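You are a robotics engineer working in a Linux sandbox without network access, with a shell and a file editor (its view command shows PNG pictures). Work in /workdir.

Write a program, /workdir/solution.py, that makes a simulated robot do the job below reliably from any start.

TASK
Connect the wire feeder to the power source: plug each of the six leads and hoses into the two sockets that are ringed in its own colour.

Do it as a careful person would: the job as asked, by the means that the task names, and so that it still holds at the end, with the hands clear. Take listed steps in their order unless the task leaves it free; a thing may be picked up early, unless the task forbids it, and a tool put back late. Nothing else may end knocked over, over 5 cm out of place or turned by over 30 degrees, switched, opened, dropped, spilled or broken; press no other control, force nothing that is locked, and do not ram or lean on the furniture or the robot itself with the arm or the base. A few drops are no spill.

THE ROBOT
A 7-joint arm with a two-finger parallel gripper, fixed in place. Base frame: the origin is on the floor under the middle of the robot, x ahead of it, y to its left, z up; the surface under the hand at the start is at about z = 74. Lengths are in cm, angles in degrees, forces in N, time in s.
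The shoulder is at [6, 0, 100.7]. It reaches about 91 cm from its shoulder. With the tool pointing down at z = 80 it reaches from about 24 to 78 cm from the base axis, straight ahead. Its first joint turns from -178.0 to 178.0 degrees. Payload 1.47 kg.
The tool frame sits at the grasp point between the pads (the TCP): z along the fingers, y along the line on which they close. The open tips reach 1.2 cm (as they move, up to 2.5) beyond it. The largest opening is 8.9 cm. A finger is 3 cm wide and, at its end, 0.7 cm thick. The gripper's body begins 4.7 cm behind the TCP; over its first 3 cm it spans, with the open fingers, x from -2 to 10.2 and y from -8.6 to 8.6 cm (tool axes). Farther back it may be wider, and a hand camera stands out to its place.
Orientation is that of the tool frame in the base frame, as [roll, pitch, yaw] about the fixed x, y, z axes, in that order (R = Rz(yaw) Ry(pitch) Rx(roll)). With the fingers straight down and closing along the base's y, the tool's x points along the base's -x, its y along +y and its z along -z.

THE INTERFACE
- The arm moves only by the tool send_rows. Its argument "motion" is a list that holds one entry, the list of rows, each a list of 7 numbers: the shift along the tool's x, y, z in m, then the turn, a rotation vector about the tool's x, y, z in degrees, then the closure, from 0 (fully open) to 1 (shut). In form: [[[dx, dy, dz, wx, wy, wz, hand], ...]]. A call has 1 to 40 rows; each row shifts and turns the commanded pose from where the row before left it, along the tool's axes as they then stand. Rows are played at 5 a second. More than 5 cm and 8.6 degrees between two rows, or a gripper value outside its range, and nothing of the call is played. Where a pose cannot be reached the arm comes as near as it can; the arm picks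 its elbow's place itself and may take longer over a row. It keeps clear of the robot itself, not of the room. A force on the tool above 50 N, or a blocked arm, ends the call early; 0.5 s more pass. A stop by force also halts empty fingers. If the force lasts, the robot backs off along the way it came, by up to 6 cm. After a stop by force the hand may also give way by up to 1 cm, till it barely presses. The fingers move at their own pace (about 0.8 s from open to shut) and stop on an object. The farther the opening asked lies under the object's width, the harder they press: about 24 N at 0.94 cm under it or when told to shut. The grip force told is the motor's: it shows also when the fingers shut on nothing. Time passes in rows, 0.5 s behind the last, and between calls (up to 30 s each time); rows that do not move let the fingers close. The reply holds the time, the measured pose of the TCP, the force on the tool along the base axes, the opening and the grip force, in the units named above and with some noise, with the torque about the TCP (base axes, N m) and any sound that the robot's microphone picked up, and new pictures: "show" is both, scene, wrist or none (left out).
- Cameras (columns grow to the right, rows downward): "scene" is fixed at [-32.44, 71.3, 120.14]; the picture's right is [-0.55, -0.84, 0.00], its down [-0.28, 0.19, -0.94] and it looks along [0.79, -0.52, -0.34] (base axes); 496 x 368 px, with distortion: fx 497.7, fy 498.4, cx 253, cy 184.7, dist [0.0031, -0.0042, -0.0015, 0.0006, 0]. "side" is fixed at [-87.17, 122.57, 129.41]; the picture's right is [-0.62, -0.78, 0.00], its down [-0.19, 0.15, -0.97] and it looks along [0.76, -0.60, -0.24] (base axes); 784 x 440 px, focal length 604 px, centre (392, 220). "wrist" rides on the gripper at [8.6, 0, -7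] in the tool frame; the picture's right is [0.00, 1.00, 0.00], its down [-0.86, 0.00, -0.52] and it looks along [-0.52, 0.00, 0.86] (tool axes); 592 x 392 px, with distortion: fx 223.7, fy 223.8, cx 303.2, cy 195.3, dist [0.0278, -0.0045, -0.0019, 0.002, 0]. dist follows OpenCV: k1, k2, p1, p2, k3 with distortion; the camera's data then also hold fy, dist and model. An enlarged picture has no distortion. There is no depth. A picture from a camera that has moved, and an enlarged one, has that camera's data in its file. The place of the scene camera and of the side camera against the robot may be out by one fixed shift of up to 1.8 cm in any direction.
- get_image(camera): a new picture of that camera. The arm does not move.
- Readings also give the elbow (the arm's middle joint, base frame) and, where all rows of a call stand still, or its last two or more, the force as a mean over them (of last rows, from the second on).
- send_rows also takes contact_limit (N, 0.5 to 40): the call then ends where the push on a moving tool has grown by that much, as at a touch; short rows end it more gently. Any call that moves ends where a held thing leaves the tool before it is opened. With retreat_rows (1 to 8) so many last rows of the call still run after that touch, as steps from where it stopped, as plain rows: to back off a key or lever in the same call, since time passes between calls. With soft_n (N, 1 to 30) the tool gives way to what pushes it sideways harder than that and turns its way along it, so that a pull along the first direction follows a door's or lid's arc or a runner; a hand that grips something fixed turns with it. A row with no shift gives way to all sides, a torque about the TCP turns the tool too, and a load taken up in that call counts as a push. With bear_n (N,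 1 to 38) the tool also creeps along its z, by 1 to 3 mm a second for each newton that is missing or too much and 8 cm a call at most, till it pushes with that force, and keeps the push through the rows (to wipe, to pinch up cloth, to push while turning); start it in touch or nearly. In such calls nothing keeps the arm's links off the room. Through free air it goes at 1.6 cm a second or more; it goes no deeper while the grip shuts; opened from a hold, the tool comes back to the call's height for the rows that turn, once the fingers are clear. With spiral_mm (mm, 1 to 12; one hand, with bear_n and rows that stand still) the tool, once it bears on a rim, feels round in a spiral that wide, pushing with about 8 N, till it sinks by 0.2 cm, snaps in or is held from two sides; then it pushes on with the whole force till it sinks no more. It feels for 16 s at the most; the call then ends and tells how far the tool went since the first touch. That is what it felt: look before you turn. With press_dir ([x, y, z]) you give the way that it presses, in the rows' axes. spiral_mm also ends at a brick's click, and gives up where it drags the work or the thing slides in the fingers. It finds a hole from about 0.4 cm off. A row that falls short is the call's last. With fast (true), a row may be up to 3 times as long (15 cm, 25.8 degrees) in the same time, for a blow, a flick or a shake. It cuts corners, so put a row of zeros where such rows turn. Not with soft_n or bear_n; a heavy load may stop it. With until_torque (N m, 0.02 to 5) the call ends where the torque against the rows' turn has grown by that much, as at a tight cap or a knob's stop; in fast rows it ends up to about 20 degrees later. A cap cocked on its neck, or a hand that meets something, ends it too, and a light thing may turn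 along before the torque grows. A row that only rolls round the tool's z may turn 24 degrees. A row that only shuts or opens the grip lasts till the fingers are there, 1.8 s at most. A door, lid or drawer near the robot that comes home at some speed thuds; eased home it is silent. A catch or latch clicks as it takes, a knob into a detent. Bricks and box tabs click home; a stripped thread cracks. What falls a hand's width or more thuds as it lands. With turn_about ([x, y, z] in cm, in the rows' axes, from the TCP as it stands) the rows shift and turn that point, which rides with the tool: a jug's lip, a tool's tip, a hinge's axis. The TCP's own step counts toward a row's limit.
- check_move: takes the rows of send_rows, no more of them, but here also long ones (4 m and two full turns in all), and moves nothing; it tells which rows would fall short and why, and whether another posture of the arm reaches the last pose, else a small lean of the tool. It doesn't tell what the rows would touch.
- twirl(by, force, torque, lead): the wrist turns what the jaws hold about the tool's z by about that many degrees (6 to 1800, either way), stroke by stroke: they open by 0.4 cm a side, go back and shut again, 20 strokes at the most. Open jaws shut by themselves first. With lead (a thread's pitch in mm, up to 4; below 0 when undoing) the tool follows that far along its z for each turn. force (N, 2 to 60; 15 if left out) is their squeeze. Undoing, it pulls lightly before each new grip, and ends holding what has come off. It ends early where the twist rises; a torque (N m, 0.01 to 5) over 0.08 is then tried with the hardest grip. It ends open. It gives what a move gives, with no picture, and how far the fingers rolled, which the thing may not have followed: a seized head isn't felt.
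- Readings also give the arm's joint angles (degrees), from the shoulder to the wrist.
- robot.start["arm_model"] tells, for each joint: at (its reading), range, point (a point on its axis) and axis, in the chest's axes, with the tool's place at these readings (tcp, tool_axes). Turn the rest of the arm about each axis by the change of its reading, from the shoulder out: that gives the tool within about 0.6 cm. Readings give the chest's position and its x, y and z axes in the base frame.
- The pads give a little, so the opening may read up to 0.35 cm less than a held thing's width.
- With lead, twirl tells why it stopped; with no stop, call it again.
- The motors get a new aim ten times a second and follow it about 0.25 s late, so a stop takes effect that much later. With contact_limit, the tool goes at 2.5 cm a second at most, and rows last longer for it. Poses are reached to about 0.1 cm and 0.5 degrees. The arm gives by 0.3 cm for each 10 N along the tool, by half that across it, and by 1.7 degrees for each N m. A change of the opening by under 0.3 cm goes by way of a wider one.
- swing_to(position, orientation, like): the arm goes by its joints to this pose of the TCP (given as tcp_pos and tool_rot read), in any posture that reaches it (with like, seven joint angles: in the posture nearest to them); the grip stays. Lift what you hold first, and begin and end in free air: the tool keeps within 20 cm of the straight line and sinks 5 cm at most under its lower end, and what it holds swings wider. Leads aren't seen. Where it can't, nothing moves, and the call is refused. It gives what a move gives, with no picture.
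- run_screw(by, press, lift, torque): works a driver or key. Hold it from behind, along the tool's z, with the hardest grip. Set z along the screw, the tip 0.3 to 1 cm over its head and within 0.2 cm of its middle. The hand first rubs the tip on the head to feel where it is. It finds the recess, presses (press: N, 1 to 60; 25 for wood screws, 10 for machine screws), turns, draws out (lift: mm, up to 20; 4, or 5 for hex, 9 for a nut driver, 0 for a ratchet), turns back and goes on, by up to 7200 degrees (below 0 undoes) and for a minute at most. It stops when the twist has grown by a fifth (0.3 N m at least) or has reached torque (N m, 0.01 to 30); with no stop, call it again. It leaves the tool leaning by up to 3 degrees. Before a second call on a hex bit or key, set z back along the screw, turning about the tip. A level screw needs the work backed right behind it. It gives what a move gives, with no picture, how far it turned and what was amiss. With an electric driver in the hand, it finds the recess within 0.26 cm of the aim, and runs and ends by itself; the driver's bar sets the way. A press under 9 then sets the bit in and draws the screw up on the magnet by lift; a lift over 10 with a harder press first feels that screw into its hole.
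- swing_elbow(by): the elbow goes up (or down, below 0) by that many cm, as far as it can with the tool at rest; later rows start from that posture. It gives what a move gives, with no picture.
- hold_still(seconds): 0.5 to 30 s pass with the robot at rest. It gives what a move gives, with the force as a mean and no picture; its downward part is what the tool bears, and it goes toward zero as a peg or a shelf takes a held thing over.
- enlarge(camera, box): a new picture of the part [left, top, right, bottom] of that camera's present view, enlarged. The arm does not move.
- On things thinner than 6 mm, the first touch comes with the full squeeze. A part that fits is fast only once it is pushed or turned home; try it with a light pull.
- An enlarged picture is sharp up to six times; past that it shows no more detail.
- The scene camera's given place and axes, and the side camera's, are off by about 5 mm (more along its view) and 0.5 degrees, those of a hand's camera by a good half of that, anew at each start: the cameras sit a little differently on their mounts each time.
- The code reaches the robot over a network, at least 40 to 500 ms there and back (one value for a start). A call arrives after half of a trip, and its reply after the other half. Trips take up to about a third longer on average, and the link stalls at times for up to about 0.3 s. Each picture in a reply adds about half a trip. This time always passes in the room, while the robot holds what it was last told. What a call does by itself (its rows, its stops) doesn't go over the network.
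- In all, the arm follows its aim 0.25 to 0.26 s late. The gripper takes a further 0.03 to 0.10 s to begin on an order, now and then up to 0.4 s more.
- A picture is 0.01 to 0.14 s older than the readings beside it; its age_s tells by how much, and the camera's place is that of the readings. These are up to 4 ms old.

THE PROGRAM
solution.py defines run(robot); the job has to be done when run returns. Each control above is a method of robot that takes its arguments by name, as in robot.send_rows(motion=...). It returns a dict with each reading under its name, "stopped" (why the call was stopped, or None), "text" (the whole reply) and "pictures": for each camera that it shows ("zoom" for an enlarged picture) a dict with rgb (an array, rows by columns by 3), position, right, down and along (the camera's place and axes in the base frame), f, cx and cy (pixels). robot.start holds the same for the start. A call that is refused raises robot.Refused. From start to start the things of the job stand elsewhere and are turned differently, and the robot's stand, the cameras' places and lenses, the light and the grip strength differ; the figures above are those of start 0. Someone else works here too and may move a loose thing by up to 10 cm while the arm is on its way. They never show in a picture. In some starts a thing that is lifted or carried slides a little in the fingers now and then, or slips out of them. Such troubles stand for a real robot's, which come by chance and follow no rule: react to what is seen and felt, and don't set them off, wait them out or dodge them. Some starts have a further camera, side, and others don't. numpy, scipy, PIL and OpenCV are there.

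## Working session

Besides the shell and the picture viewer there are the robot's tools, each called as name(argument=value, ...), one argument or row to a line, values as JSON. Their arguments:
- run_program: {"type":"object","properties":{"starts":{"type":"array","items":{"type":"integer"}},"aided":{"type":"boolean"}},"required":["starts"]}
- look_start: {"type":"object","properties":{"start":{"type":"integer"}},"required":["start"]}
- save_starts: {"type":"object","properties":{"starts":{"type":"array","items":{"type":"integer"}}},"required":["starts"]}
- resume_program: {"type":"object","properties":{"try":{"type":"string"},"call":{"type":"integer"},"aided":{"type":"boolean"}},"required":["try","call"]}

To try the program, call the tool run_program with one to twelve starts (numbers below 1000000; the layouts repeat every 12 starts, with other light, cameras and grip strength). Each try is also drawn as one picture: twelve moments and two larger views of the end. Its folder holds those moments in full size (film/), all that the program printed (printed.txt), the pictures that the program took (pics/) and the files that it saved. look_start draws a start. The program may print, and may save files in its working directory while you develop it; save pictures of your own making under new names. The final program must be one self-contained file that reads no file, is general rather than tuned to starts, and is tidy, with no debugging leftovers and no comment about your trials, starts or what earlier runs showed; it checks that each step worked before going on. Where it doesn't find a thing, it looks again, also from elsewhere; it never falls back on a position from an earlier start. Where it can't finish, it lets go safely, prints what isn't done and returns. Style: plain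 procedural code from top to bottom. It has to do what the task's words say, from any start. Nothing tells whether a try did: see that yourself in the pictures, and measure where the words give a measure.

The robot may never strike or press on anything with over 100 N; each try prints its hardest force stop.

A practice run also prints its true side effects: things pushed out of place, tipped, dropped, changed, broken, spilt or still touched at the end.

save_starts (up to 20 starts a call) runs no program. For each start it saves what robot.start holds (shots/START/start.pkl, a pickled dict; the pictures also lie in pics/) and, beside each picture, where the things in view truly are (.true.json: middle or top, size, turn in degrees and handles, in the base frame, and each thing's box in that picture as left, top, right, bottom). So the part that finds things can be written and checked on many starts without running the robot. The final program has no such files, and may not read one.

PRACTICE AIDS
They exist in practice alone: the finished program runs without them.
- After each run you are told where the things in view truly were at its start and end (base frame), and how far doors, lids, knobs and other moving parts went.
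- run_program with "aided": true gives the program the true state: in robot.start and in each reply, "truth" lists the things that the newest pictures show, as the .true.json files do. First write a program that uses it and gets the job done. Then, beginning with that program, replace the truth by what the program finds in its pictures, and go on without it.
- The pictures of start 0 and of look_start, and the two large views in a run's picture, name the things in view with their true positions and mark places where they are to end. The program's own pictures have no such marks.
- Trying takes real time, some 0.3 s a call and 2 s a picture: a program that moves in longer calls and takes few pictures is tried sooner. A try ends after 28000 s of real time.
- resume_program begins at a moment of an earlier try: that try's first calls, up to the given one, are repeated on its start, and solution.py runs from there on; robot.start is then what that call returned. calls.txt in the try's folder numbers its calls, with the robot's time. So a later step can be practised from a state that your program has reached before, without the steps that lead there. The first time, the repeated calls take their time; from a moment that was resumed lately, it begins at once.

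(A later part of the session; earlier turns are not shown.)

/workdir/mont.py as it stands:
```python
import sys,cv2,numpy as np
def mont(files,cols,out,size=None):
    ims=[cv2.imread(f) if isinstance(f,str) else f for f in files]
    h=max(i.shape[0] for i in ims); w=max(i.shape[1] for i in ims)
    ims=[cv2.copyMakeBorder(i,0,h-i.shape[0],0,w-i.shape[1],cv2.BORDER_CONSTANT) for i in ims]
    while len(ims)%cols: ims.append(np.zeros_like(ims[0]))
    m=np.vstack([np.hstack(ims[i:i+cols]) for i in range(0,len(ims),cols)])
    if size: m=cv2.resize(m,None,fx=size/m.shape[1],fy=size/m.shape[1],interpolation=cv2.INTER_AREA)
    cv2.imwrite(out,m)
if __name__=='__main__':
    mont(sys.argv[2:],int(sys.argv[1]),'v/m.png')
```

```bash
cd /workdir && cat src/f_survey.py src/h_job.py
```

```text
# ---------------------------------------------------------------- getting about and looking round

def room_for_hand(position, axes, opening=3.0):
    return room_from_units(position + np.vstack(hand_parts(opening)) @ axes.T, seated_plugs=True).min()


def cleared(position, angles):
    """The nearest position toward the robot where the hand, turned this way, has room and is within reach."""
    for _ in range(25):
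        if room_for_hand(position, hand_axes(*angles)) < 1.5:
            position = position - level(S.bench.heading)
        elif not in_reach(position, hand_axes(*angles)):
            position = position - level(azimuth(position))
        else:
            break
    return position


def travel(position, angles, step=4.0):
    """Go to a pose in free air by a way that keeps off the units; tells whether the hand got there."""
    for attempt in range(2):
        here = hand_angles(S.axes)
        wanted = min(1.5, room_for_hand(S.position, S.axes) - 0.2, room_for_hand(position, hand_axes(*angles)) - 0.2)
        turns = wrap(here[0] - azimuth(S.position)), wrap(angles[0] - azimuth(position))
        for detour in (0.0, 3.0, 6.0, 10.0, 15.0):
            away = -detour * level(S.bench.heading)
            stops = [(S.position + away, here), (position + away, angles), (position, angles)]
            if turns[0] * turns[1] < 0.0 and min(np.abs(turns)) > 30.0 and max(np.abs(turns)) < 150.0:
                halfway = (S.position + position) / 2.0 + away
                stops.insert(1, (halfway, (azimuth(halfway), 10.0, 0.0)))
            poses = poses_through(stops if detour else stops[1:-1], step)
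            if min(room_for_hand(*pose) for pose in poses) > wanted:
                break
        if play(poses + poses[-1:]):
            return True
        if attempt or S.reply["stopped"] or S.closure == 1.0 or not reset_posture():
            return False


def reset_posture():
    """Bring the arm to its plain posture in the open, in front of the units."""
    position = SHOULDER * [1.0, 1.0, 0.0] + 34.0 * level(azimuth(S.position)) + (S.table + 30.0) * UP
    move((position, hand_angles(S.axes)))
    return room_for_hand(S.position, S.axes) > 8.0 and swing(position, (azimuth(position), 0.0, 0.0))


def go_above(point, heading, height, tilt=25.0):
    """Put the camera this high above a point, or as near to that as the units allow."""
    angles = (azimuth(point) + np.clip(wrap(heading - azimuth(point)), -140.0, 140.0), tilt, 0.0)
    return travel(cleared(point + height * UP - hand_axes(*angles) @ CAMERA, angles), angles)


def rough_rows():
    """Rows of sockets in the pictures of the start; the hand's camera is the better judge of their distance."""
    rows = []
    for camera, picture in S.reply["pictures"].items():
        for row in find_rows(as_view(picture, measured_pose())):
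            row.score *= 1.0 if camera == "wrist" else 0.9
            rows.append(row)
    return rows


def take_units(units):
    """Work with these units from now on."""
    S.units = units
    if len(units) == 2:
        S.bench = SimpleNamespace(middle=(units[0].middle + units[1].middle) / 2.0, heading=heading_of(units[0].middle - units[1].middle) - 90.0)
    elif units:
        S.bench = units[0]


def search_units(rough):
    """Look in front of the roughly placed units, then beside them, then all round, till both rows are plainly seen."""
    rows = []
    take_units(rough)
    side = -np.sign(S.reply["joint angles"][6])
    places = [(on_unit(unit, -21.0, 0.0, 0.0), unit.heading + 90.0 * side) for unit in rough[::int(side)]]
    places += [(on_unit(unit, -21.0, 22.0 * way, 0.0), unit.heading + 90.0 * way) for unit in rough for way in (1.0, -1.0)]
    places += [(np.array([*SHOULDER[:2], S.table + SOCKET_HEIGHT]) + 35.0 * level(way), way + 90.0) for way in (90.0, 55.0, 20.0, -15.0, -50.0)]
    for point, heading in places:
        go_above(point, heading, 32.0, tilt=31.0)
        rows += find_rows(look())
        found = best_rows(rows)
        if len(found) == 2 and min(unit.score for unit in found) > 0.87:
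            break
        take_units(best_rows(found + [unit for unit in rough if all(np.linalg.norm(unit.middle - row.middle) > 31.0 for row in found)]))
    take_units(found)
    return len(found) == 2


def bench_views(depth=-16.0):
    """Wide views from above, from end to end of the bench, beginning at the end that the hand faces."""
    side = np.sign(wrap(hand_angles(S.axes)[0] - S.bench.heading))
    views = []
    for along in (27.0 * side, 2.0 * side, -2.0 * side, -27.0 * side):
        go_above(on_unit(S.bench, depth, along, 0.0), S.bench.heading + 90.0 * np.sign(along), 29.0, tilt=31.0)
        views.append(look())
    return views


def panel_view(unit):
    """A view of a unit's rings from close by, with the hand rolled toward them."""
    side = 1.0 if unit is S.units[0] else -1.0
    angles = (unit.heading + 90.0 * side, 25.0, -40.0 * side)
    travel(cleared(on_unit(unit, -12.0, -3.0 * side, 7.0), angles), angles)
    return look()


def find_units(rough):
    """Find and measure both units and note the plugs round them; tells whether that worked."""
    for depth in (-16.0, -20.0, -13.0):
        if search_units(rough):
            first, second = S.units[::int(np.sign(wrap(hand_angles(S.axes)[0] - S.bench.heading)))]
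            views = [panel_view(first), *bench_views(depth), panel_view(second)]
            if measure_units(views):
                S.table = S.units[0].middle[2] - SOCKET_HEIGHT
                take_units(S.units)
                worst = 1.0
                for unit in S.units:
                    fits = np.sort([ring_colours(view, unit) for view in views], axis=0)[-2:].mean(axis=0)
                    slots, colours = optimize.linear_sum_assignment(-fits)
                    unit.colours, worst = [COLOURS[index] for index in colours], min(worst, fits[slots, colours].min())
                if worst > 0.5:
                    for view in views[1:-1]:
                        note_plugs(view)
                    return True
        rough, S.mount = S.units, np.zeros(6)
    return False


def open_sockets(colour):
    return [unit for unit in S.units if colour not in unit.filled]


def note_plugs(view):
    """Bring the list of loose plugs up to date with a wide view."""
    colours = [colour for colour in COLOURS if open_sockets(colour)]
    found = find_plugs(loose_things(view), colours, view.place, 34.0)
    kept = []
    for plug in S.plugs:
        ends = plug.middle + np.array([[-3.5], [0.0], [3.5]]) * plug.axis
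        in_view = sample(view.maps["seen"], project(view, ends)).min() > 0.5 and not hidden_by_units(view, ends).any()
        if not in_view or np.linalg.norm((plug.middle - view.place)[:2]) > 0.75 * (view.place[2] - plug.middle[2]):
            kept.append(plug)
    S.plugs = []
    for plug in sorted(kept + found, key=lambda plug: -plug.score - 0.3 * (plug.score > 0.65 and any(plug is new for new in found))):
        rivals = [other for other in S.plugs if other.colour == plug.colour]
        apart = all(np.linalg.norm((other.middle - plug.middle)[:2]) > (3.0 if other.colour == plug.colour else 1.3) for other in S.plugs)
        if plug.score > 0.4 and apart and len(rivals) < len(open_sockets(plug.colour)) and np.linalg.norm(plug.middle - SHOULDER) < 85.0:
            S.plugs.append(plug)


def forget(plug):
    S.plugs = [other for other in S.plugs if other is not plug]


def survey(depth):
    S.plugs = []
    for view in bench_views(depth):
        note_plugs(view)


def inspect(plug):
    """Find a noted plug again and measure it from two sides; gives it with the wide and the enlarged view, or None."""
    aside = level(heading_of(plug.axis) + 90.0)
    aside *= np.sign((on_unit(S.bench, -18.0, 0.0, 0.0) - plug.middle) @ level(S.bench.heading) * (aside @ level(S.bench.heading)) + 1e-6)
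    go_above(plug.middle + 8.0 * aside, heading_of(plug.axis), 27.0)
    wide = look()
    note_plugs(wide)
    near = [other for other in S.plugs if other.colour == plug.colour and np.linalg.norm(other.middle - plug.middle) < 14.0]
    if not near:
        return None
    plug = min(near, key=lambda other: np.linalg.norm(other.middle - plug.middle))
    forget(plug)
    go_above(plug.middle, heading_of(plug.axis), 20.0, tilt=GRIP_TILT)
    close = loose_things(look(at=plug.middle + 6.5 * np.array([level(heading_of(plug.axis) + turn) for turn in (0.0, 90.0, 180.0, 270.0)])))
    seen = max(find_plugs(close, [plug.colour], plug.middle, 9.0), key=lambda other: other.score, default=None)
    if seen is None or seen.score < 0.4:
        return None
    views = [wide, close] if np.linalg.norm(seen.middle - plug.middle) < 2.5 else [close]
    plug = refine_plug(views, seen)
    if plug.score < 0.25:
        return None
    plug.score = seen.score
    S.plugs.append(plug)
    return plug, wide, close


# ---------------------------------------------------------------- the job

def other_end(plug):
    return next((other for other in S.plugs if other.colour == plug.colour and other is not plug), None)


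def unit_for(plug):
    """The unit that this end of a lead goes to, chosen so that the lead gets no curl."""
    units, other = open_sockets(plug.colour), other_end(plug)
    if len(units) == 1 or other is None:
        return min(units, key=lambda unit: np.linalg.norm(socket_of(unit, plug.colour) - plug.middle))
    this, that, chord = (wrap(heading_of(way) - S.bench.heading) for way in (plug.axis, other.axis, other.middle - plug.middle))
    bend = wrap(chord - this - 180.0) + wrap(that - chord) - that + this
    return units[0] if bend > 0.0 else units[1]


def setbacks_of(plug):
    return sum(colour == plug.colour and np.linalg.norm(place - plug.middle) < 5.0 for colour, place in S.setbacks)


def cost_of(plug):
    """The lowest goes first: plugs that seated leads would cover, and whose own lead covers or drags no other plug."""
    unit = unit_for(plug)
    cost = float(room_from_units(plug.middle[None])[0]) + 0.03 * np.linalg.norm(plug.middle - S.position)
    cost += 12.0 * ramp(abs(in_unit(S.bench, plug.middle)[1]), 30.0, 38.0)
    for other in S.plugs:
        if other is not plug:
            depth, left, _ = in_unit(unit, other.middle)
            toward_middle = (left - socket_left(unit, plug.colour)) * (-1.0 if unit is S.units[0] else 1.0)
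            cost += 14.0 * (depth > -17.0 and -5.0 < toward_middle < 13.0)
    if other_end(plug) is not None:
        cost += 0.5 * max(0.0, np.linalg.norm(socket_of(unit, plug.colour) - other_end(plug).middle) - SLACK_SPAN)
    return cost + 12.0 * setbacks_of(plug) ** 2 + 20.0 * (plug.score < 0.55)


def connect(plug, grip, wide):
    """Take a plug to its socket; if it won't go in, lay it down again."""
    unit = unit_for(plug)
    if not take_hold(grip, (1.6, 2.05)):
        return False
    hold, heading = hold_on(plug), heading_of(plug.axis)
    if rise(grip.lift) and insert(unit, hold):
        unit.filled.add(plug.colour)
        forget(plug)
        return True
    if holding(0.15):
        rise(UP)
        spot = free_spot(wide, plug.colour, plug.middle, heading)
        put_down(spot, heading, float(np.clip(hold.lean, 10.0, 30.0)))
    else:
        spot = S.position * [1.0, 1.0, 0.0] + S.table * UP
        let_go()
    plug.middle = spot + BODY_RADIUS * UP
    return False


def fetch_by_body(plug, grip, wide):
    """Lay a plug down where it has room, pointing a way that the hand can take it from."""
    turn = wrap(heading_of(plug.axis) - azimuth(plug.middle))
    change = np.clip(turn, -115.0, 115.0) - turn
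    spot = free_spot(wide, plug.colour, plug.middle, heading_of(plug.axis) + change)
    if fetch(grip, (1.4, 2.9), spot, grip.angles[0] + change):
        plug.middle, plug.axis = spot + BODY_RADIUS * UP, level(heading_of(plug.axis) + change)


def fetch_by_lead(plug, wide):
    """Draw a plug that cannot be gripped into the open by its lead."""
    grip = grip_on_lead(wide, plug.colour, plug.middle)
    if grip is not None:
        go_above(grip.position - TIP_REACH * UP, grip.angles[0], 21.0, tilt=GRIP_TILT)
        grip = grip_on_lead(loose_things(look()), plug.colour, grip.position)
    if grip is not None:
        target = free_spot(wide, plug.colour, plug.middle, heading_of(plug.axis))
        spot = free_spot(wide, plug.colour, grip.position + target - plug.middle, grip.angles[0])
        if fetch(grip, (0.15, 1.3), spot, grip.angles[0]):
            plug.middle = (plug.middle + spot - grip.position) * [1.0, 1.0, 0.0] + (S.table + BODY_RADIUS) * UP


def work_on(noted):
    """One go at a plug: plug it in, or where that fails move it to a better place, by its body or by its lead."""
    found = inspect(noted)
    place = noted.middle
    if found is not None:
        plug, wide, close = found
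        place, setbacks = plug.middle, setbacks_of(plug)
        grip = grip_to_insert(plug, close) if setbacks % 3 == 0 else None
        if grip is not None:
            if connect(plug, grip, wide):
                return
        else:
            grip = grip_to_fetch(plug) if setbacks % 3 < 2 else None
            if grip is not None:
                fetch_by_body(plug, grip, wide)
            else:
                fetch_by_lead(plug, wide)
    S.setbacks.append((noted.colour, place))


def socket_gaps(unit):
    """For each colour, how far the plug in this unit's socket stands off the panel; None for an empty socket."""
    gaps = {}
    for colours in (unit.colours[3:], unit.colours[:3]):
        middle = np.mean([seated_plug(unit, colour, 1.0).middle for colour in colours], axis=0)
        go_above(middle, unit.heading, 19.0, tilt=GRIP_TILT)
        view = look(at=middle + 8.0 * np.array([level(unit.heading + 90.0), level(unit.heading - 90.0)]))
        gaps.update({colour: seat_gap(view, unit, colour) for colour in colours})
    return gaps


def check_sockets():
    """Look at every socket, push home the plugs that stand proud and note which sockets are filled."""
    for unit in S.units:
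        gaps = socket_gaps(unit)
        for _ in range(2):
            proud = [colour for colour, gap in gaps.items() if gap is not None and gap > SEATED_GAP]
            for colour in proud:
                reseat(unit, colour, gaps[colour])
            if proud:
                gaps = socket_gaps(unit)
        unit.filled = {colour for colour, gap in gaps.items() if gap is not None}
        unit.proud = {colour for colour in unit.filled if gaps[colour] > SEATED_GAP}


def run(robot):
    S.robot, S.reply, S.closure = robot, robot.start, closure_for(1.0)
    S.position, S.axes = measured_pose()
    S.mount, S.table, S.units, S.plugs, S.setbacks = np.zeros(6), 74.0, [], [], []
    S.bench = SimpleNamespace(heading=azimuth(S.position))
    if not find_units(best_rows(rough_rows())):
        print("Not done: the two rows of sockets were not found, so no lead is plugged in.")
        return

    for depth in (-16.0, -21.0, -11.0, -16.0, None):
        while len(S.setbacks) < MOST_SETBACKS:
            plugs = [plug for plug in S.plugs if open_sockets(plug.colour) and setbacks_of(plug) < 6]
            if not plugs:
                break
            work_on(min(plugs, key=cost_of))
        check_sockets()
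        if depth is None or len(S.setbacks) >= MOST_SETBACKS or not any(open_sockets(colour) for colour in COLOURS):
            break
        survey(depth)

    go_above(on_unit(S.bench, -14.0, 0.0, 0.0), S.bench.heading, 28.0, tilt=5.0)
    for unit, name in zip(S.units, ("left", "right")):
        for colour in COLOURS:
            if colour not in unit.filled - unit.proud:
                print(f"Not done: the {colour} lead is not fully plugged into the {name} unit.")
```

```bash
cd /workdir && cat src/g_handling.py dev_tail.py build.py dev.py
```

```text
# ---------------------------------------------------------------- taking hold

def tips_below(tilt):
    """How far the fingers' lowest corner lies under the TCP."""
    return TIP_REACH * np.cos(np.radians(tilt)) + FINGER_HALF_WIDTH * np.sin(np.radians(abs(tilt)))


def plan_grip(plug, tilt, roll, opening, turned=False):
    """The hand's pose to grip a plug's body, as deep as the floor lets the fingers go."""
    angles = (heading_of(plug.axis) + 180.0 * turned, tilt, roll)
    axes, floor = hand_axes(*angles), floor_under(plug.middle[None])[0]
    lift = axes @ [np.sin(np.radians(tilt)), 0.0, -np.cos(np.radians(tilt))]
    middle = plug.middle + np.clip(floor + BODY_RADIUS - plug.middle[2], -0.5, 0.5) * UP
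    position = middle - GRIP_BEHIND * tilt / GRIP_TILT * level(angles[0]) + (tips_below(tilt) - GRIP_DEPTH) * lift
    outer = opening / 2.0 + FINGER_THICKNESS
    corners = position + np.array([(x, y, TIP_REACH) for x in (-FINGER_HALF_WIDTH, FINGER_HALF_WIDTH) for y in (-outer, outer)]) @ axes.T
    rise = max(0.0, floor + 0.05 - corners[:, 2].min()) / lift[2]
    return SimpleNamespace(position=position + rise * lift, angles=angles, lift=lift, opening=opening, depth=GRIP_DEPTH - rise)


def grip_has_room(grip):
    axes = hand_axes(*grip.angles)
    return (abs(wrap(grip.angles[0] - azimuth(grip.position))) < 150.0 and in_reach(grip.position + 2.0 * grip.lift, axes)
            and min(room_for_hand(grip.position + rise * grip.lift, axes, grip.opening) for rise in (0.0, 2.0, 4.0)) > 0.3)


def clutter_under_fingers(view, plug, opening):
    """The share of a fingertip's way down and in that is not bare bench, for the worse of the two."""
    along, across = np.meshgrid(np.linspace(-1.9, 1.1, 16), np.linspace(BODY_RADIUS + 0.2, opening / 2.0 + FINGER_THICKNESS + 0.05, 8))
    shares = []
    for side in (90.0, -90.0):
        points = plug.middle - 0.4 * UP + along[..., None] * plug.axis + across[..., None] * level(heading_of(plug.axis) + side)
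        shares.append(1.0 - sample(view.maps["wood"], project(view, points)).mean())
    return max(shares)


def grip_to_insert(plug, view):
    """The least rolled grip with which the plug can go straight to its socket; None if there is no room for one."""
    wide_enough = clutter_under_fingers(view, plug, 2.9) < 0.05
    for tilt, roll, side in itertools.product((GRIP_TILT, 30.0), (0.0, 5.0, 10.0, 14.0, 18.0, 22.0, 25.0), (1.0, -1.0)):
        grip = plan_grip(plug, tilt, side * roll, 2.9 if wide_enough and roll < 6.0 else 2.25)
        if grip_has_room(grip):
            return grip
    return None


def grip_to_fetch(plug):
    """A nearly upright grip, either way round and rolled as far as need be, that is good enough to move the plug."""
    for roll, side, tilt, turned in itertools.product((0.0, 8.0, 14.0, 19.0, 24.0, 29.0), (1.0, -1.0), (0.0, 10.0), (False, True)):
        grip = plan_grip(plug, tilt, side * roll, 2.25, turned)
        if grip_has_room(grip):
            return grip
    return None


def grip_on_lead(view, colour, near):
    """An upright grip on the lead of this colour where it lies free, as close as can be to a point."""
    scale = 5
    points, maps = plan_of(view, view.place, 26.0, 0.35, scale)
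    x, y = np.meshgrid(*[np.arange(-3 * scale, 3 * scale + 1) / scale] * 2)
    headings = np.arange(0.0, 180.0, 15.0)
    scores = []
    for heading in headings:
        along, across = np.abs(x * level(heading)[0] + y * level(heading)[1]), np.abs(y * level(heading)[0] - x * level(heading)[1])
        lead, beside = (along <= 1.8) & (across <= 0.2), (along <= 1.8) & (across >= 0.8) & (across <= 1.7)
        scores.append(ramp(cv2.filter2D(maps[colour], -1, lead / lead.sum()), 0.2, 0.8)
                      * ramp(cv2.filter2D(maps["wood"], -1, beside / beside.sum()), 0.6, 0.95))
    best, turn = np.max(scores, axis=0), np.argmax(scores, axis=0)
    merit = np.where(best > 0.5, best - np.linalg.norm((points - near)[..., :2], axis=-1) / 15.0, -np.inf)
    for unit in S.units:
        if colour in unit.filled:
            merit[np.linalg.norm(points - socket_of(unit, colour), axis=-1) < 16.0] = -np.inf
    while np.isfinite(merit.max()):
        cell = np.unravel_index(np.argmax(merit), merit.shape)
        ways = sorted(headings[turn[cell]] + np.array([0.0, 180.0]), key=lambda way: abs(wrap(way - azimuth(points[cell]))))
        for tilt, heading in itertools.product((0.0, 15.0), ways):
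            axes = hand_axes(heading, tilt)
            position = points[cell] - 0.35 * UP - axes @ [-FINGER_HALF_WIDTH * (tilt > 0.0), 0.0, TIP_REACH]
            grip = SimpleNamespace(position=position, angles=(heading, tilt, 0.0), lift=UP, opening=2.0, depth=0.35)
            if grip_has_room(grip):
                return grip
        merit[np.linalg.norm(points - points[cell], axis=-1) < 1.0] = -np.inf
    return None


def take_hold(grip, widths):
    """Go down, shut the fingers and check that they hold a thing of the right width; if not, let go again."""
    S.closure = closure_for(grip.opening)
    if not travel(grip.position + 3.0 * grip.lift, grip.angles):
        return False
    move((grip.position, grip.angles), step=0.4, contact_limit=6.0)
    if grip.depth - (measured_pose()[0] - grip.position) @ grip.lift > -0.15:
        set_opening(0.0)
        if widths[0] < S.reply["width"] < widths[1]:
            return True
    let_go(grip.lift, grip.opening + 0.3)
    return False


def rise(way):
    """Go up to the carrying height, setting out along this way."""
    angles, first = hand_angles(S.axes), S.position + 2.5 * way
    second = first + max(0.0, S.table + CARRY_HEIGHT + 2.0 - first[2]) * UP
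    return play(poses_through([(first, angles), (cleared(second, angles), angles)], step=1.8))


def let_go(way=UP, opening=2.9):
    set_opening(opening)
    rise(way)


def holding(least=1.4):
    return S.reply["width"] > least


def free_spot(view, colour, near, heading):
    """The nearest place to a point where a plug with this heading would lie on bare bench, with room for the hand."""
    scale = 2
    points, maps = plan_of(view, near, 20.0, 0.4, scale)
    x, y = np.meshgrid(*[np.arange(-5 * scale, 5 * scale + 1) / scale] * 2)
    zone = (np.abs(x * level(heading)[0] + y * level(heading)[1]) <= 3.5) & (np.abs(y * level(heading)[0] - x * level(heading)[1]) <= 2.5)
    free = cv2.filter2D(np.minimum(maps["wood"] + maps[colour], 1.0), -1, zone / zone.sum(), borderType=cv2.BORDER_CONSTANT)
    radius = np.linalg.norm((points - SHOULDER)[..., :2], axis=-1)
    cost = (70.0 * (1.0 - free) + np.linalg.norm((points - near)[..., :2], axis=-1) + 30.0 * (points[..., 2] > S.table + 1.0)
            + 10.0 * np.maximum(0.0, 8.5 - room_from_units(points, seated_plugs=True)) + 4.0 * np.maximum(0.0, np.abs(radius - 48.0) - 21.0))
    for unit in S.units:
        if colour in unit.filled:
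            cost += 5.0 * np.maximum(0.0, np.linalg.norm(points - socket_of(unit, colour), axis=-1) - SLACK_SPAN)
    return points[np.unravel_index(np.argmin(cost), cost.shape)] * [1.0, 1.0, 0.0] + S.table * UP


def put_down(spot, heading, tilt):
    """Lay what the fingers hold on the bench at a spot, and let go."""
    angles = (heading, tilt, 0.0)
    if travel(cleared(spot + max(7.0, S.position[2] - spot[2]) * UP, angles), angles, step=2.5):
        travel(cleared(spot + (tips_below(tilt) + 2.5) * UP, angles), angles, step=2.0)
    if holding(0.15):
        shift((floor_under(S.position[None])[0] + tips_below(tilt) + 0.1 - S.position[2]) * UP, step=0.4, contact_limit=4.0)
    let_go()


def fetch(grip, widths, spot, heading):
    """Move a plug or its lead to a better place; tells whether the fingers got hold of it."""
    if not take_hold(grip, widths):
        return False
    shift(4.0 * grip.lift, step=1.0)
    put_down(spot, heading, grip.angles[1])
    return True


# ---------------------------------------------------------------- plugging in

def along_plug(lean):
    """The way that a held plug points, in the tool frame."""
    return np.array([np.cos(np.radians(lean)), 0.0, np.sin(np.radians(lean))])


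def measure_hold(hold):
    """Look at how the plug sits between the fingers; tells whether it can go into a socket like that."""
    position, axes = measured_pose()
    view = look(at=position + (hold.middle + np.array([[-3.0], [4.9]]) * along_plug(hold.lean)) @ axes.T)
    fits = [fit_held_plug(view, hold.colour, hold.middle, hold.lean + change) for change in (0.0, -10.0, 10.0)]
    hold.middle, hold.lean, share = max(fits, key=lambda fit: fit[2])
    ahead_of_fingers = (hold.middle - [FINGER_HALF_WIDTH, 0.0, TIP_REACH]) @ along_plug(hold.lean) + BODY_HALF_LENGTH
    return share > 0.3 and LEAST_TILT - 3.0 < hold.lean < 42.0 and ahead_of_fingers > 0.05


def pose_at_socket(unit, hold, gap):
    """The hand's pose that puts the held plug in line with its socket, its body this far off the panel."""
    angles = (unit.heading, max(hold.lean, LEAST_TILT), 0.0)
    front = hold.middle + BODY_HALF_LENGTH * along_plug(hold.lean)
    return socket_of(unit, hold.colour) - gap * level(unit.heading) - hand_axes(*angles) @ front, angles


def gap_left(unit, hold):
    return float((pose_at_socket(unit, hold, 0.0)[0] - measured_pose()[0]) @ level(unit.heading))


def push_home(unit, hold):
    """Push till the plug snaps in, harder if it has entered but sticks; tells whether it is home."""
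    for force in (22.0, 32.0):
        move(pose_at_socket(unit, hold, -force / STIFFNESS), step=0.25, contact_limit=force)
        if "snap" in S.reply["text"] or gap_left(unit, hold) < 0.05:
            return True
        if gap_left(unit, hold) > PIN_LENGTH[hold.colour] - 0.4:
            break
    return False


def feel_home(unit, hold):
    """Touch the socket's rim, feel round for the hole and push; tells whether the plug is home."""
    move(pose_at_socket(unit, hold, PIN_LENGTH[hold.colour] - 0.6), step=0.2, contact_limit=3.0)
    stand(5, bear_n=22.0, spiral_mm=6.0, press_dir=[float(part) for part in level(unit.heading) @ S.axes])
    S.position, S.axes = measured_pose()
    if "snap" in S.reply["text"]:
        return True
    if gap_left(unit, hold) > PIN_LENGTH[hold.colour] - 0.4:
        return False
    shift(2.2 * level(unit.heading), step=0.25, contact_limit=30.0)
    return "snap" in S.reply["text"] or gap_left(unit, hold) < 0.05


def holds_fast(unit):
    """Pull lightly on the plug, in small steps; tells whether it stayed in."""
    inward = level(unit.heading)
    for _ in range(6):
        pull = float(np.array(S.reply["wrist_force"]) @ inward)
        if pull > 4.5:
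            shift(pull / STIFFNESS * inward)
            return True
        play([(S.position - (min(7.0 - pull, 25.0) / STIFFNESS - 0.05) * inward, S.axes)] * 3)
    return False


def release(unit):
    let_go(unit_vector(UP - 0.45 * level(unit.heading)))


def insert(unit, hold):
    """Bring the held plug to its socket, push it home, try it and let go; tells whether it sits."""
    pin = PIN_LENGTH[hold.colour]
    position, angles = pose_at_socket(unit, hold, pin + 2.5)
    if not (travel(position + (CARRY_HEIGHT - SOCKET_HEIGHT) * UP, angles, step=2.5) and move((position, angles), step=1.3)):
        return False
    for seat in (push_home, feel_home, feel_home):
        if not (holding() and measure_hold(hold)):
            return False
        poses = poses_through([pose_at_socket(unit, hold, pin + 0.6)], step=1.0)
        play(poses + poses[-1:])
        if seat(unit, hold) and holding() and holds_fast(unit):
            release(unit)
            return True
        move(pose_at_socket(unit, hold, pin + 2.5), step=0.5)
    return False


def hold_on(plug):
    """How a plug that has just been gripped sits in the hand."""
    position, axes = measured_pose()
    along = plug.axis @ axes
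    return SimpleNamespace(colour=plug.colour, middle=(plug.middle - position) @ axes * [1.0, 0.0, 1.0],
                           lean=float(np.degrees(np.arctan2(along[2], along[0]))))


def reseat(unit, colour, gap):
    """Grip a plug that stands proud of its socket and push it home."""
    plug, angles = seated_plug(unit, colour, gap), (unit.heading, GRIP_TILT, 0.0)
    position = plug.middle - GRIP_BEHIND * plug.axis + (tips_below(GRIP_TILT) - GRIP_DEPTH) * UP
    if take_hold(SimpleNamespace(position=position, angles=angles, lift=UP, opening=3.0, depth=GRIP_DEPTH), (1.5, 2.2)):
        push_home(unit, hold_on(plug))
        shift(float(np.array(S.reply["wrist_force"]) @ plug.axis) / STIFFNESS * plug.axis)
        release(unit)


# ======== dev instrumentation
import pickle as _pk, time as _t, traceback as _tb
_OUT=open('out.txt','w'); _LOG=[]; _N=[0]; _D=[0]; _TRUTH=[None]
def _f(x):
    if isinstance(x,np.ndarray): return str(np.round(x,2).tolist()).replace(' ','') if x.size<10 else 'arr'
    if isinstance(x,(float,np.floating)): return '%.2f'%x
    if isinstance(x,SimpleNamespace):
        if hasattr(x,'rgb'): return 'view%s'%getattr(x,'n','')
        if hasattr(x,'axis'): return '<%s %s h%.0f p%.0f s%.2f>'%(x.colour,_f(x.middle),heading_of(x.axis),np.degrees(np.arcsin(x.axis[2])),getattr(x,'score',0))
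        if hasattr(x,'filled'): return '<unit %s h%.1f s%.2f>'%(_f(x.middle),x.heading,x.score)
        return '<'+' '.join(k+'='+_f(v) for k,v in vars(x).items() if k!='lift')+'>'
    if isinstance(x,(list,tuple)): return '('+' '.join(map(_f,x))+')'
    return str(x)
def _say(*a): _OUT.write(' '*_D[0]+' '.join(x if isinstance(x,str) else _f(x) for x in a)+'\n'); _OUT.flush()
def _wrap(name,args=True):
    f=globals()[name]
    def g(*a,**k):
        _say('>',name,*(a if args else ())); _D[0]+=1
        try: r=f(*a,**k)
        finally: _D[0]-=1
        if r is not None: _say('<',name,r)
        return r
    globals()[name]=g
def _quiet(name):
    f=globals()[name]
    def g(*a,**k):
        r=f(*a,**k); _say('=',name,r); return r
    globals()[name]=g
for _n in _WRAP: _wrap(_n)
for _n in _QUIET: _quiet(_n)
class _Robot:
    def __init__(s,r): s._r=r; s.start=r.start; s.Refused=r.Refused
    def __getattr__(s,n):
        def g(**k):
            r=getattr(s._r,n)(**k); _N[0]+=1
            if r.get('truth'): _TRUTH[0]=r['truth']
            if 'tcp_pos' in r:
                extra=[l for l in r['text'].split('\n') if 'heard' in l or 'short' in l or 'spiral' in l or 'sank' in l]
                _say('.c%d'%_N[0],'t%.0f'%r['clock'],n[:5],str(len(k['motion'][0])) if 'motion' in k else '',','.join(x[:7] for x in k if x!='motion'),np.array(r['tcp_pos']),np.round(hand_angles(Rotation.from_euler('xyz',r['tool_rot'],degrees=True).as_matrix())),'F',np.array(r['wrist_force']),'w',r['width'],'J',np.round(r['joint angles']).astype(int),('STOP '+str(r['stopped'])) if r['stopped'] else '',*extra)
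            return r
        return g
_look=look
def look(at=None):
    v=_look(at); v.n=len(_LOG)
    state=dict(units=[dict(vars(u),filled=set(u.filled)) for u in S.units],mount=S.mount.copy(),table=S.table,bench=dict(vars(S.bench)),plugs=[dict(vars(p)) for p in S.plugs],setbacks=list(S.setbacks),closure=S.closure,position=S.position,axes=S.axes)
    _LOG.append(dict(view={k:(x if k!='rgb' else cv2.imencode('.png',x)[1]) for k,x in vars(v).items() if k!='maps'},truth=_TRUTH[0],call=_N[0],state=state))
    _say('VIEW',str(v.n),'call',str(_N[0])); return v
_note=note_plugs
def note_plugs(v):
    _note(v); _say('plugs',*['%s[%.0f,%.0f]%.2f'%(p.colour[:3],*p.middle[:2],p.score) for p in S.plugs])
_run=run
def run(robot):
    t0=_t.time()
    try: _run(_Robot(robot))
    except Exception: _say(_tb.format_exc()); print(_tb.format_exc()[-600:])
    _pk.dump(_LOG,open('log.pkl','wb')); print('real %.0f s, clock %.0f, setbacks %s'%(_t.time()-t0,S.reply['clock'],[c for c,_ in S.setbacks]))
import glob,sys
src=''.join(open(f).read() for f in sorted(glob.glob('/workdir/src/*.py')))
if len(sys.argv)<2 or sys.argv[1]!='final':
    import re
    names=set(re.findall(r'^def (\w+)',src,re.M))
    W=[n for n in 'find_units search_units survey inspect take_hold put_down insert push_home feel_home reseat fetch_by_body holds_fast connect fetch_by_lead work_on check_sockets reset_posture look_for_lead recover'.split() if n in names]
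    Q=[n for n in 'measure_units refine_plug grip_to_insert grip_to_fetch grip_on_lead free_spot fit_held_plug socket_gaps measure_hold gap_left'.split() if n in names]
    src+='\n_WRAP=%r;_QUIET=%r\n'%(W,Q)+open('/workdir/dev_tail.py').read()
    for extra in sys.argv[1:]: src+=open(extra).read()
open('/workdir/solution.py','w').write(src); compile(src,'s','exec')
import glob,json,pickle,sys,time,numpy as np,cv2
import geo
from mont import mont
def source(parts=None):
    return ''.join(open(f).read() for f in sorted(glob.glob('/workdir/src/*.py')) if parts is None or f.split('/')[-1][0] in parts)
G={}
exec(compile(source(),'src','exec'),G); globals().update({k:v for k,v in G.items() if not k.startswith('__')})
S.mount=np.zeros(6); S.table=74.0
def start_view(i):
    s=pickle.load(open(f'/workdir/shots/{i}/start.pkl','rb')); S.reply=s
    return as_view(s['pictures']['wrist'],measured_pose())
def load_log(path):
    L=pickle.load(open(path,'rb'))
    for e in L:
        v=SimpleNamespace(**e['view']); v.maps=colour_maps(v.rgb); e['view']=remount(v,S.mount)
    return L
def setup_from(L,idx):
    rows=sum([find_rows(L[i]['view']) for i in idx],[])
    S.units=best_rows(rows); V=[L[i]['view'] for i in idx]; ok=measure_units(V)
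    for u in S.units:
        fits=np.sum([ring_colours(v,u) for v in V],axis=0); u.colours=[COLOURS[j] for j in optimize.linear_sum_assignment(-fits)[1]]; u.filled=set()
    S.table=S.units[0].middle[2]-SOCKET_HEIGHT
    for e in L: remount(e['view'],S.mount)
    return ok
def show_maps(v):
    col=dict(black=(60,60,60),green=(0,200,0),blue=(255,80,0),red=(0,0,255),yellow=(0,255,255),purple=(255,0,200),brass=(0,110,220),wood=(150,170,180))
    out=np.full(v.rgb.shape,255.)
    for k in ('wood','brass')+COLOURS: a=v.maps[k][...,None]; out=out*(1-a)+a*np.array(col[k])
    return out.astype(np.uint8)
def draw_plug(im,v,p,k=1,col=(255,0,255)):
    a,b=project(v,np.array([p.middle-1.8*p.axis,p.middle+(1.8+PIN_LENGTH[p.colour])*p.axis]))
    f=lambda q: tuple(np.int32(np.round((q+.5)*k-.5)).tolist())
    cv2.line(im,f(a),f(b),col,1); cv2.circle(im,f(b),2,col,-1); cv2.putText(im,'%s%.2f'%(p.colour[:3],getattr(p,'score',0)),f(b+[4,0]),0,0.4,(255,255,255),1)
def load_run(name):
    L=pickle.load(open(f'/workdir/runs/{name}/log.pkl','rb')); return L
def entry(L,i):
    """restore state and view of log entry i"""
    e=L[i]; st=e['state']
    S.units=[SimpleNamespace(**u) for u in st['units']]; S.mount=st['mount']; S.table=st['table']; S.bench=SimpleNamespace(**st['bench'])
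    S.plugs=[SimpleNamespace(**p) for p in st['plugs']]; S.setbacks=list(st['setbacks'])
    v=SimpleNamespace(**e['view']); v.rgb=cv2.imdecode(v.rgb,1); v.maps=colour_maps(v.rgb); v.n=i; return remount(v,S.mount)
def tagged(name,what):
    """view numbers followed by a line with what"""
    out=[];n=None
    for l in open(f'/workdir/runs/{name}/out.txt'):
        if 'VIEW' in l: n=int(l.split()[1])
        if what in l: out.append((n,l.strip()))
    return out
def bgr(v,text=None):
    im=v.rgb[:,:,::-1].copy(); cv2.putText(im,str(v.n)+' '+(text or ''),(4,22),0,0.7,(255,255,255),2); return im
```

```bash
cd /workdir && python3 build.py
```

```text
(no output)
```

run_program(
  starts=[2],
  aided=true,
)

```text
start 2: the program ran to its end; ended at 489 s after 234 calls; force stops 1, the hardest at 50 N; side effects: none; picture: runs/012_start2/film.png
truly, at the start (base frame, cm): black weld lead middle [43.5, -24.2, 74.4]; black plug middle [43.4, 9.1, 74.9], turned 0.0 degrees; black plug middle [43.8, -57.5, 74.9], turned 0.0 degrees; green gas hose middle [47.1, -8.1, 74.4]; green plug middle [46.6, 25.1, 74.9], turned 1.0 degrees; green plug middle [47.5, -41.3, 74.9], turned 1.0 degrees; blue water hose middle [50.9, -21.0, 74.4]; blue plug middle [52.3, 12.2, 74.9], turned -3.0 degrees; blue plug middle [49.4, -54.1, 74.9], turned -3.0 degrees; red water hose middle [54.5, -6.5, 74.4]; red plug middle [56.0, 26.7, 74.9], turned -3.0 degrees; red plug middle [53.0, -39.7, 74.9], turned -3.0 degrees; yellow motor lead middle [58.1, -23.7, 74.4]; yellow plug middle [59.2, 9.4, 74.9], turned -2.0 degrees; yellow plug middle [56.9, -56.8, 74.9], turned -2.0 degrees; purple sensor lead middle [62.5, -15.7, 74.4]
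truly, at the end (base frame, cm): black weld lead middle [54.0, -3.9, 76.6]; black plug middle [68.5, 17.2, 78.8], turned -90.0 degrees; black plug middle [67.0, -26.9, 78.8], turned 81.0 degrees; green gas hose middle [52.3, -3.9, 76.4]; green plug middle [68.4, 12.2, 78.7], turned -90.0 degrees; green plug middle [67.7, -22.0, 78.8], turned 81.0 degrees; blue water hose middle [54.4, -16.5, 76.3]; blue plug middle [68.4, 7.2, 78.7], turned -89.0 degrees; blue plug middle [64.5, -41.7, 78.8], turned 80.0 degrees; red water hose middle [52.0, -12.5, 75.8]; red plug middle [68.4, 2.2, 78.8], turned -90.0 degrees; red plug middle [66.1, -31.8, 78.8], turned 81.0 degrees; yellow motor lead middle [52.7, -23.7, 75.8]; yellow plug middle [68.3, -2.8, 78.7], turned -90.0 degrees; yellow plug middle [63.6, -46.6, 78.8], turned 82.0 degrees; purple sensor lead middle [52.3, -17.6, 76.1]
real 1217 s, clock 489, setbacks []
```

View /workdir/runs/012_start2/film.png

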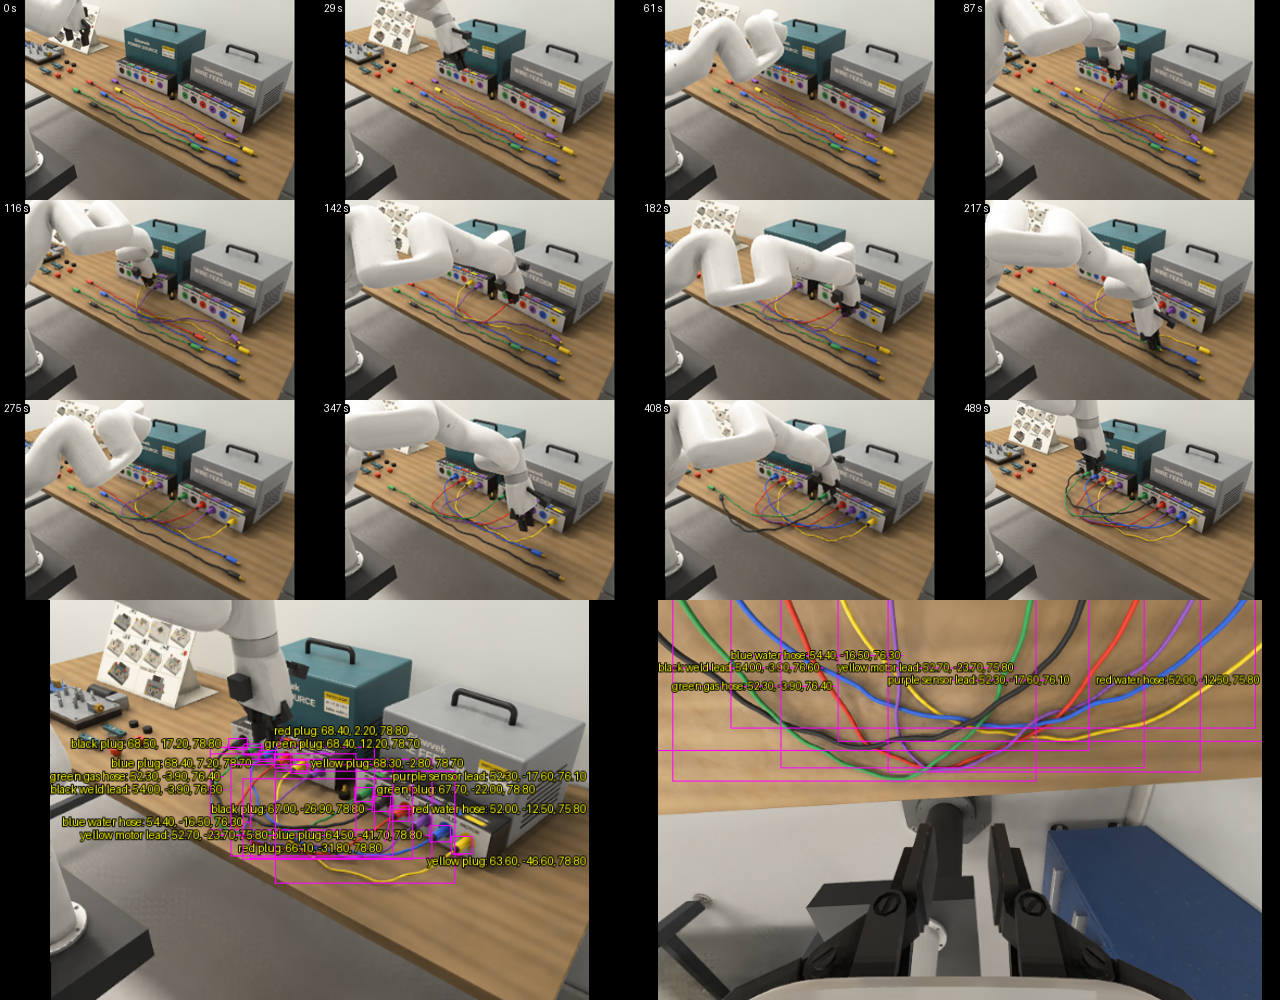

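```bash
cd /workdir && grep -v '^ *\.c' runs/012_start2/out.txt | grep -v 'VIEW\|plugs ' | cut -c1-170 | grep 'work_on\|socket_gaps\|STOP\|push_home\|feel_home\|measure_hold\|reseat' | grep -v '> push\|> feel' ; grep STOP runs/012_start2/out.txt | grep -v -i 'contact\|touch' | cut -c1-330
```

```text
> work_on <purple [64.56,17.37,74.91] h84 p0 s0.72>
   = measure_hold True
   < push_home True
> work_on <yellow [59.02,9.47,74.91] h84 p0 s0.80>
   = measure_hold True
   < push_home True
> work_on <red [53.16,-39.55,74.91] h-96 p0 s0.72>
   = measure_hold True
   < push_home True
> work_on <purple [60.21,-50.43,74.91] h-120 p0 s1.00>
   = measure_hold True
   < push_home False
   = measure_hold True
   < feel_home True
> work_on <green [47.31,-40.99,74.91] h-84 p0 s0.83>
   = measure_hold True
   < push_home True
> work_on <yellow [56.15,-55.69,74.91] h-84 p0 s0.89>
   = measure_hold True
   < push_home True
> work_on <blue [52.16,12.09,74.91] h84 p0 s0.78>
   = measure_hold True
   < push_home True
> work_on <red [55.94,24.84,74.91] h84 p0 s0.79>
   = measure_hold True
   < push_home True
> work_on <blue [49.27,-53.86,74.91] h-96 p0 s0.90>
   = measure_hold True
   < push_home True
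> work_on <black [43.87,-57.32,74.91] h-96 p0 s0.85>
   = measure_hold True
   < push_home True
> work_on <black [43.29,8.47,74.91] h84 p0 s0.76>
   = measure_hold True
   < push_home True
> work_on <green [46.54,28.72,74.91] h96 p0 s0.79>
   = measure_hold True
   < push_home True
 = socket_gaps {'blue': -5.551115123125783e-17, 'green': 0.04999999999999993, 'black': -0.050000000000000044, 'purple': 0.04999999999999993, 'yellow': 0.04999999999999993
 = socket_gaps {'red': 0.09999999999999992, 'black': -5.551115123125783e-17, 'green': 0.04999999999999993, 'yellow': 0.04999999999999993, 'blue': 0.09999999999999992, 'pu
    .c85 t196 send_ 5 bear_n,spiral_,press_d [65.02,-36.72,81.2] [-9.0,9.0,1.0] F [0.2,0.9,-1.1] w 1.86 J [-64,62,52,71,-47,60,-2] STOP stopped in row 5: the force on the tool passed its limit at 50 N (the readings are from after the stop); the commanded pose is now the measured one heard: snap
```

```bash
cd /workdir && awk '/work_on <purple \[60/,/work_on <green \[47/' runs/012_start2/out.txt | cut -c1-300; grep socket_gaps runs/012_start2/out.txt
```

```text
> work_on <purple [60.21,-50.43,74.91] h-120 p0 s1.00>
 > inspect <purple [60.21,-50.43,74.91] h-120 p0 s1.00>
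  .c68 t159 send_ 16  [55.7,-42.22,91.98] [-120.0,25.0,0.0] F [-0.2,0.2,0.2] w 2.91 J [-50,40,27,74,-44,75,106] 
  .c69 t160 send_ 1 show [55.69,-42.22,91.96] [-120.0,25.0,0.0] F [-0.4,-0.1,0.4] w 2.91 J [-50,40,27,74,-44,75,106] 
  VIEW 17 call 69
  plugs bla[44,-58]0.95 pur[61,-51]0.92 blu[49,-54]0.88 yel[56,-55]0.88 gre[47,-41]0.83 blu[52,12]0.78 red[56,27]0.78 bla[43,9]0.76 gre[46,25]0.75
  .c70 t165 send_ 5  [61.12,-45.59,85.37] [-96.0,20.0,0.0] F [0.5,-0.2,0.5] w 2.91 J [-52,53,29,65,-46,63,82] 
  VIEW 18 call 71
  = refine_plug <purple [60.56,-51.09,75.11] h-91 p0 s0.75>
 < inspect (<purple [60.56,-51.09,75.11] h-91 p0 s0.98> view17 view18)
 = grip_to_insert <position=[59.8,-50.17,77.31] angles=(-91.30 20.00 18.00) opening=2.25 depth=0.29>
 > connect <purple [60.56,-51.09,75.11] h-91 p0 s0.98> <position=[59.8,-50.17,77.31] angles=(-91.30 20.00 18.00) opening=2.25 depth=0.29> view17
  > take_hold <position=[59.8,-50.17,77.31] angles=(-91.30 20.00 18.00) opening=2.25 depth=0.29> (1.60 2.05)
   .c72 t168 send_ 4  [58.77,-50.29,80.24] [-91.0,20.0,18.0] F [1.0,0.6,-0.1] w 2.21 J [-67,53,31,83,-53,30,84] 
   .c73 t170 send_ 8 contact [59.9,-50.25,77.31] [-91.0,20.0,18.0] F [-0.5,-0.1,-0.7] w 2.21 J [-64,57,29,80,-53,29,85] 
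   .c74 t172 send_ 1  [59.89,-50.23,77.28] [-91.0,20.0,18.0] F [-0.9,0.9,0.7] w 1.95 J [-64,57,29,80,-53,29,85] 
  < take_hold True
  .c75 t174 send_ 6  [59.06,-50.22,86.04] [-91.0,20.0,18.0] F [0.3,0.0,0.3] w 1.95 J [-69,48,36,83,-48,36,80] 
  > insert <unit [67.25,-34.55,78.85] h-9.2 s0.98> <colour=purple middle=[0.02,0.0,2.42] lean=19.85>
   .c76 t178 send_ 14  [60.44,-35.89,86.34] [-9.0,20.0,0.0] F [0.1,0.1,-0.1] w 1.95 J [-84,50,62,96,-49,44,2] 
   .c77 t179 send_ 4  [60.52,-35.98,81.12] [-9.0,20.0,-0.0] F [-0.2,-1.1,-1.5] w 1.95 J [-82,55,57,97,-55,39,5] 
   VIEW 19 call 78
   = fit_held_plug ([0.02,0.0,2.34] 12.58 0.60)
   = fit_held_plug ([0.04,0.0,2.33] 11.94 0.59)
   = fit_held_plug ([-0.14,0.0,2.56] 19.90 0.56)
   = measure_hold True
   .c79 t182 send_ 4  [62.51,-36.42,81.09] [-9.0,13.0,-0.0] F [-0.8,-1.1,0.0] w 1.95 J [-73,58,55,84,-51,52,2] 
   > push_home <unit [67.25,-34.55,78.85] h-9.2 s0.98> <colour=purple middle=[0.02,0.0,2.34] lean=12.58>
    .c80 t185 send_ 13 contact [63.34,-36.61,80.64] [-9.0,11.0,0.0] F [0.3,-0.8,-1.0] w 1.91 J [-70,60,54,80,-50,55,0] STOP stopped in row 9: the force on the tool changed by as much as was asked; the commanded pose now lies on the row's line, as far along as the tool got
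    = gap_left 1.18
    = gap_left 1.18
   < push_home False
   .c81 t187 send_ 6  [60.66,-35.94,81.19] [-9.0,13.0,0.0] F [-0.3,-1.1,-1.0] w 1.91 J [-76,55,56,90,-50,49,2] 
   VIEW 20 call 82
   = fit_held_plug ([-0.22,0.0,2.43] 13.33 0.67)
   = fit_held_plug ([-0.21,0.0,2.42] 13.13 0.68)
   = fit_held_plug ([-0.22,0.0,2.43] 13.48 0.68)
   = measure_hold True
   .c83 t189 send_ 4  [62.76,-36.32,81.23] [-9.0,13.0,0.0] F [0.2,0.5,-0.6] w 1.91 J [-72,57,54,84,-50,51,1] 
   > feel_home <unit [67.25,-34.55,78.85] h-9.2 s0.98> <colour=purple middle=[-0.21,0.0,2.42] lean=13.13>
    .c84 t192 send_ 7 contact [63.71,-36.46,81.24] [-9.0,13.0,0.0] F [0.1,0.0,-1.2] w 1.91 J [-70,58,54,82,-49,52,0] STOP stopped in row 7: the force on the tool changed by as much as was asked; the commanded pose now lies on the row's line, as far along as the tool got
    .c85 t196 send_ 5 bear_n,spiral_,press_d [65.02,-36.72,81.2] [-9.0,9.0,1.0] F [0.2,0.9,-1.1] w 1.86 J [-64,62,52,71,-47,60,-2] STOP stopped in row 5: the force on the tool passed its limit at 50 N (the readings are from after the stop); the commanded pose is now the measured one heard: snap
   < feel_home True
   > holds_fast <unit [67.25,-34.55,78.85] h-9.2 s0.98>
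    .c86 t198 send_ 3  [64.99,-36.7,81.22] [-9.0,9.0,0.0] F [6.2,-1.5,-2.3] w 1.86 J [-63,62,52,71,-47,61,-2] 
    .c87 t199 send_ 1  [64.99,-36.71,81.22] [-9.0,9.0,0.0] F [0.9,1.8,-0.4] w 1.86 J [-64,62,52,70,-47,61,-2] 
   < holds_fast True
   .c88 t200 send_ 1  [65.0,-36.73,81.22] [-9.0,9.0,0.0] F [-0.4,0.4,0.5] w 2.93 J [-63,62,52,70,-46,61,-2] 
   .c89 t202 send_ 4  [61.93,-36.27,85.94] [-9.0,9.0,0.0] F [1.0,-0.4,0.2] w 2.93 J [-70,53,55,80,-43,61,-2] 
  < insert True
 < connect True
> work_on <green [47.31,-40.99,74.91] h-84 p0 s0.83>
 = socket_gaps {'blue': -5.551115123125783e-17, 'green': 0.04999999999999993, 'black': -0.050000000000000044, 'purple': 0.04999999999999993, 'yellow': 0.04999999999999993, 'red': 0.04999999999999993}
 = socket_gaps {'red': 0.09999999999999992, 'black': -5.551115123125783e-17, 'green': 0.04999999999999993, 'yellow': 0.04999999999999993, 'blue': 0.09999999999999992, 'purple': 0.09999999999999992}
```

```bash
cd /workdir && cat runs/012_start2/calls.txt | sed -n '80,88p' | cut -c1-700; nproc; free -g
```

```text
80 184.6 s send_rows
81 186.6 s send_rows
82 187.0 s enlarge
83 189.3 s send_rows
84 191.7 s send_rows
85 196.2 s send_rows
86 197.7 s send_rows
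87 198.8 s send_rows
88 200.1 s send_rows
2
               total        used        free      shared  buff/cache   available
Mem:               3           0           3           0           0           3
Swap:              0           0           0
```

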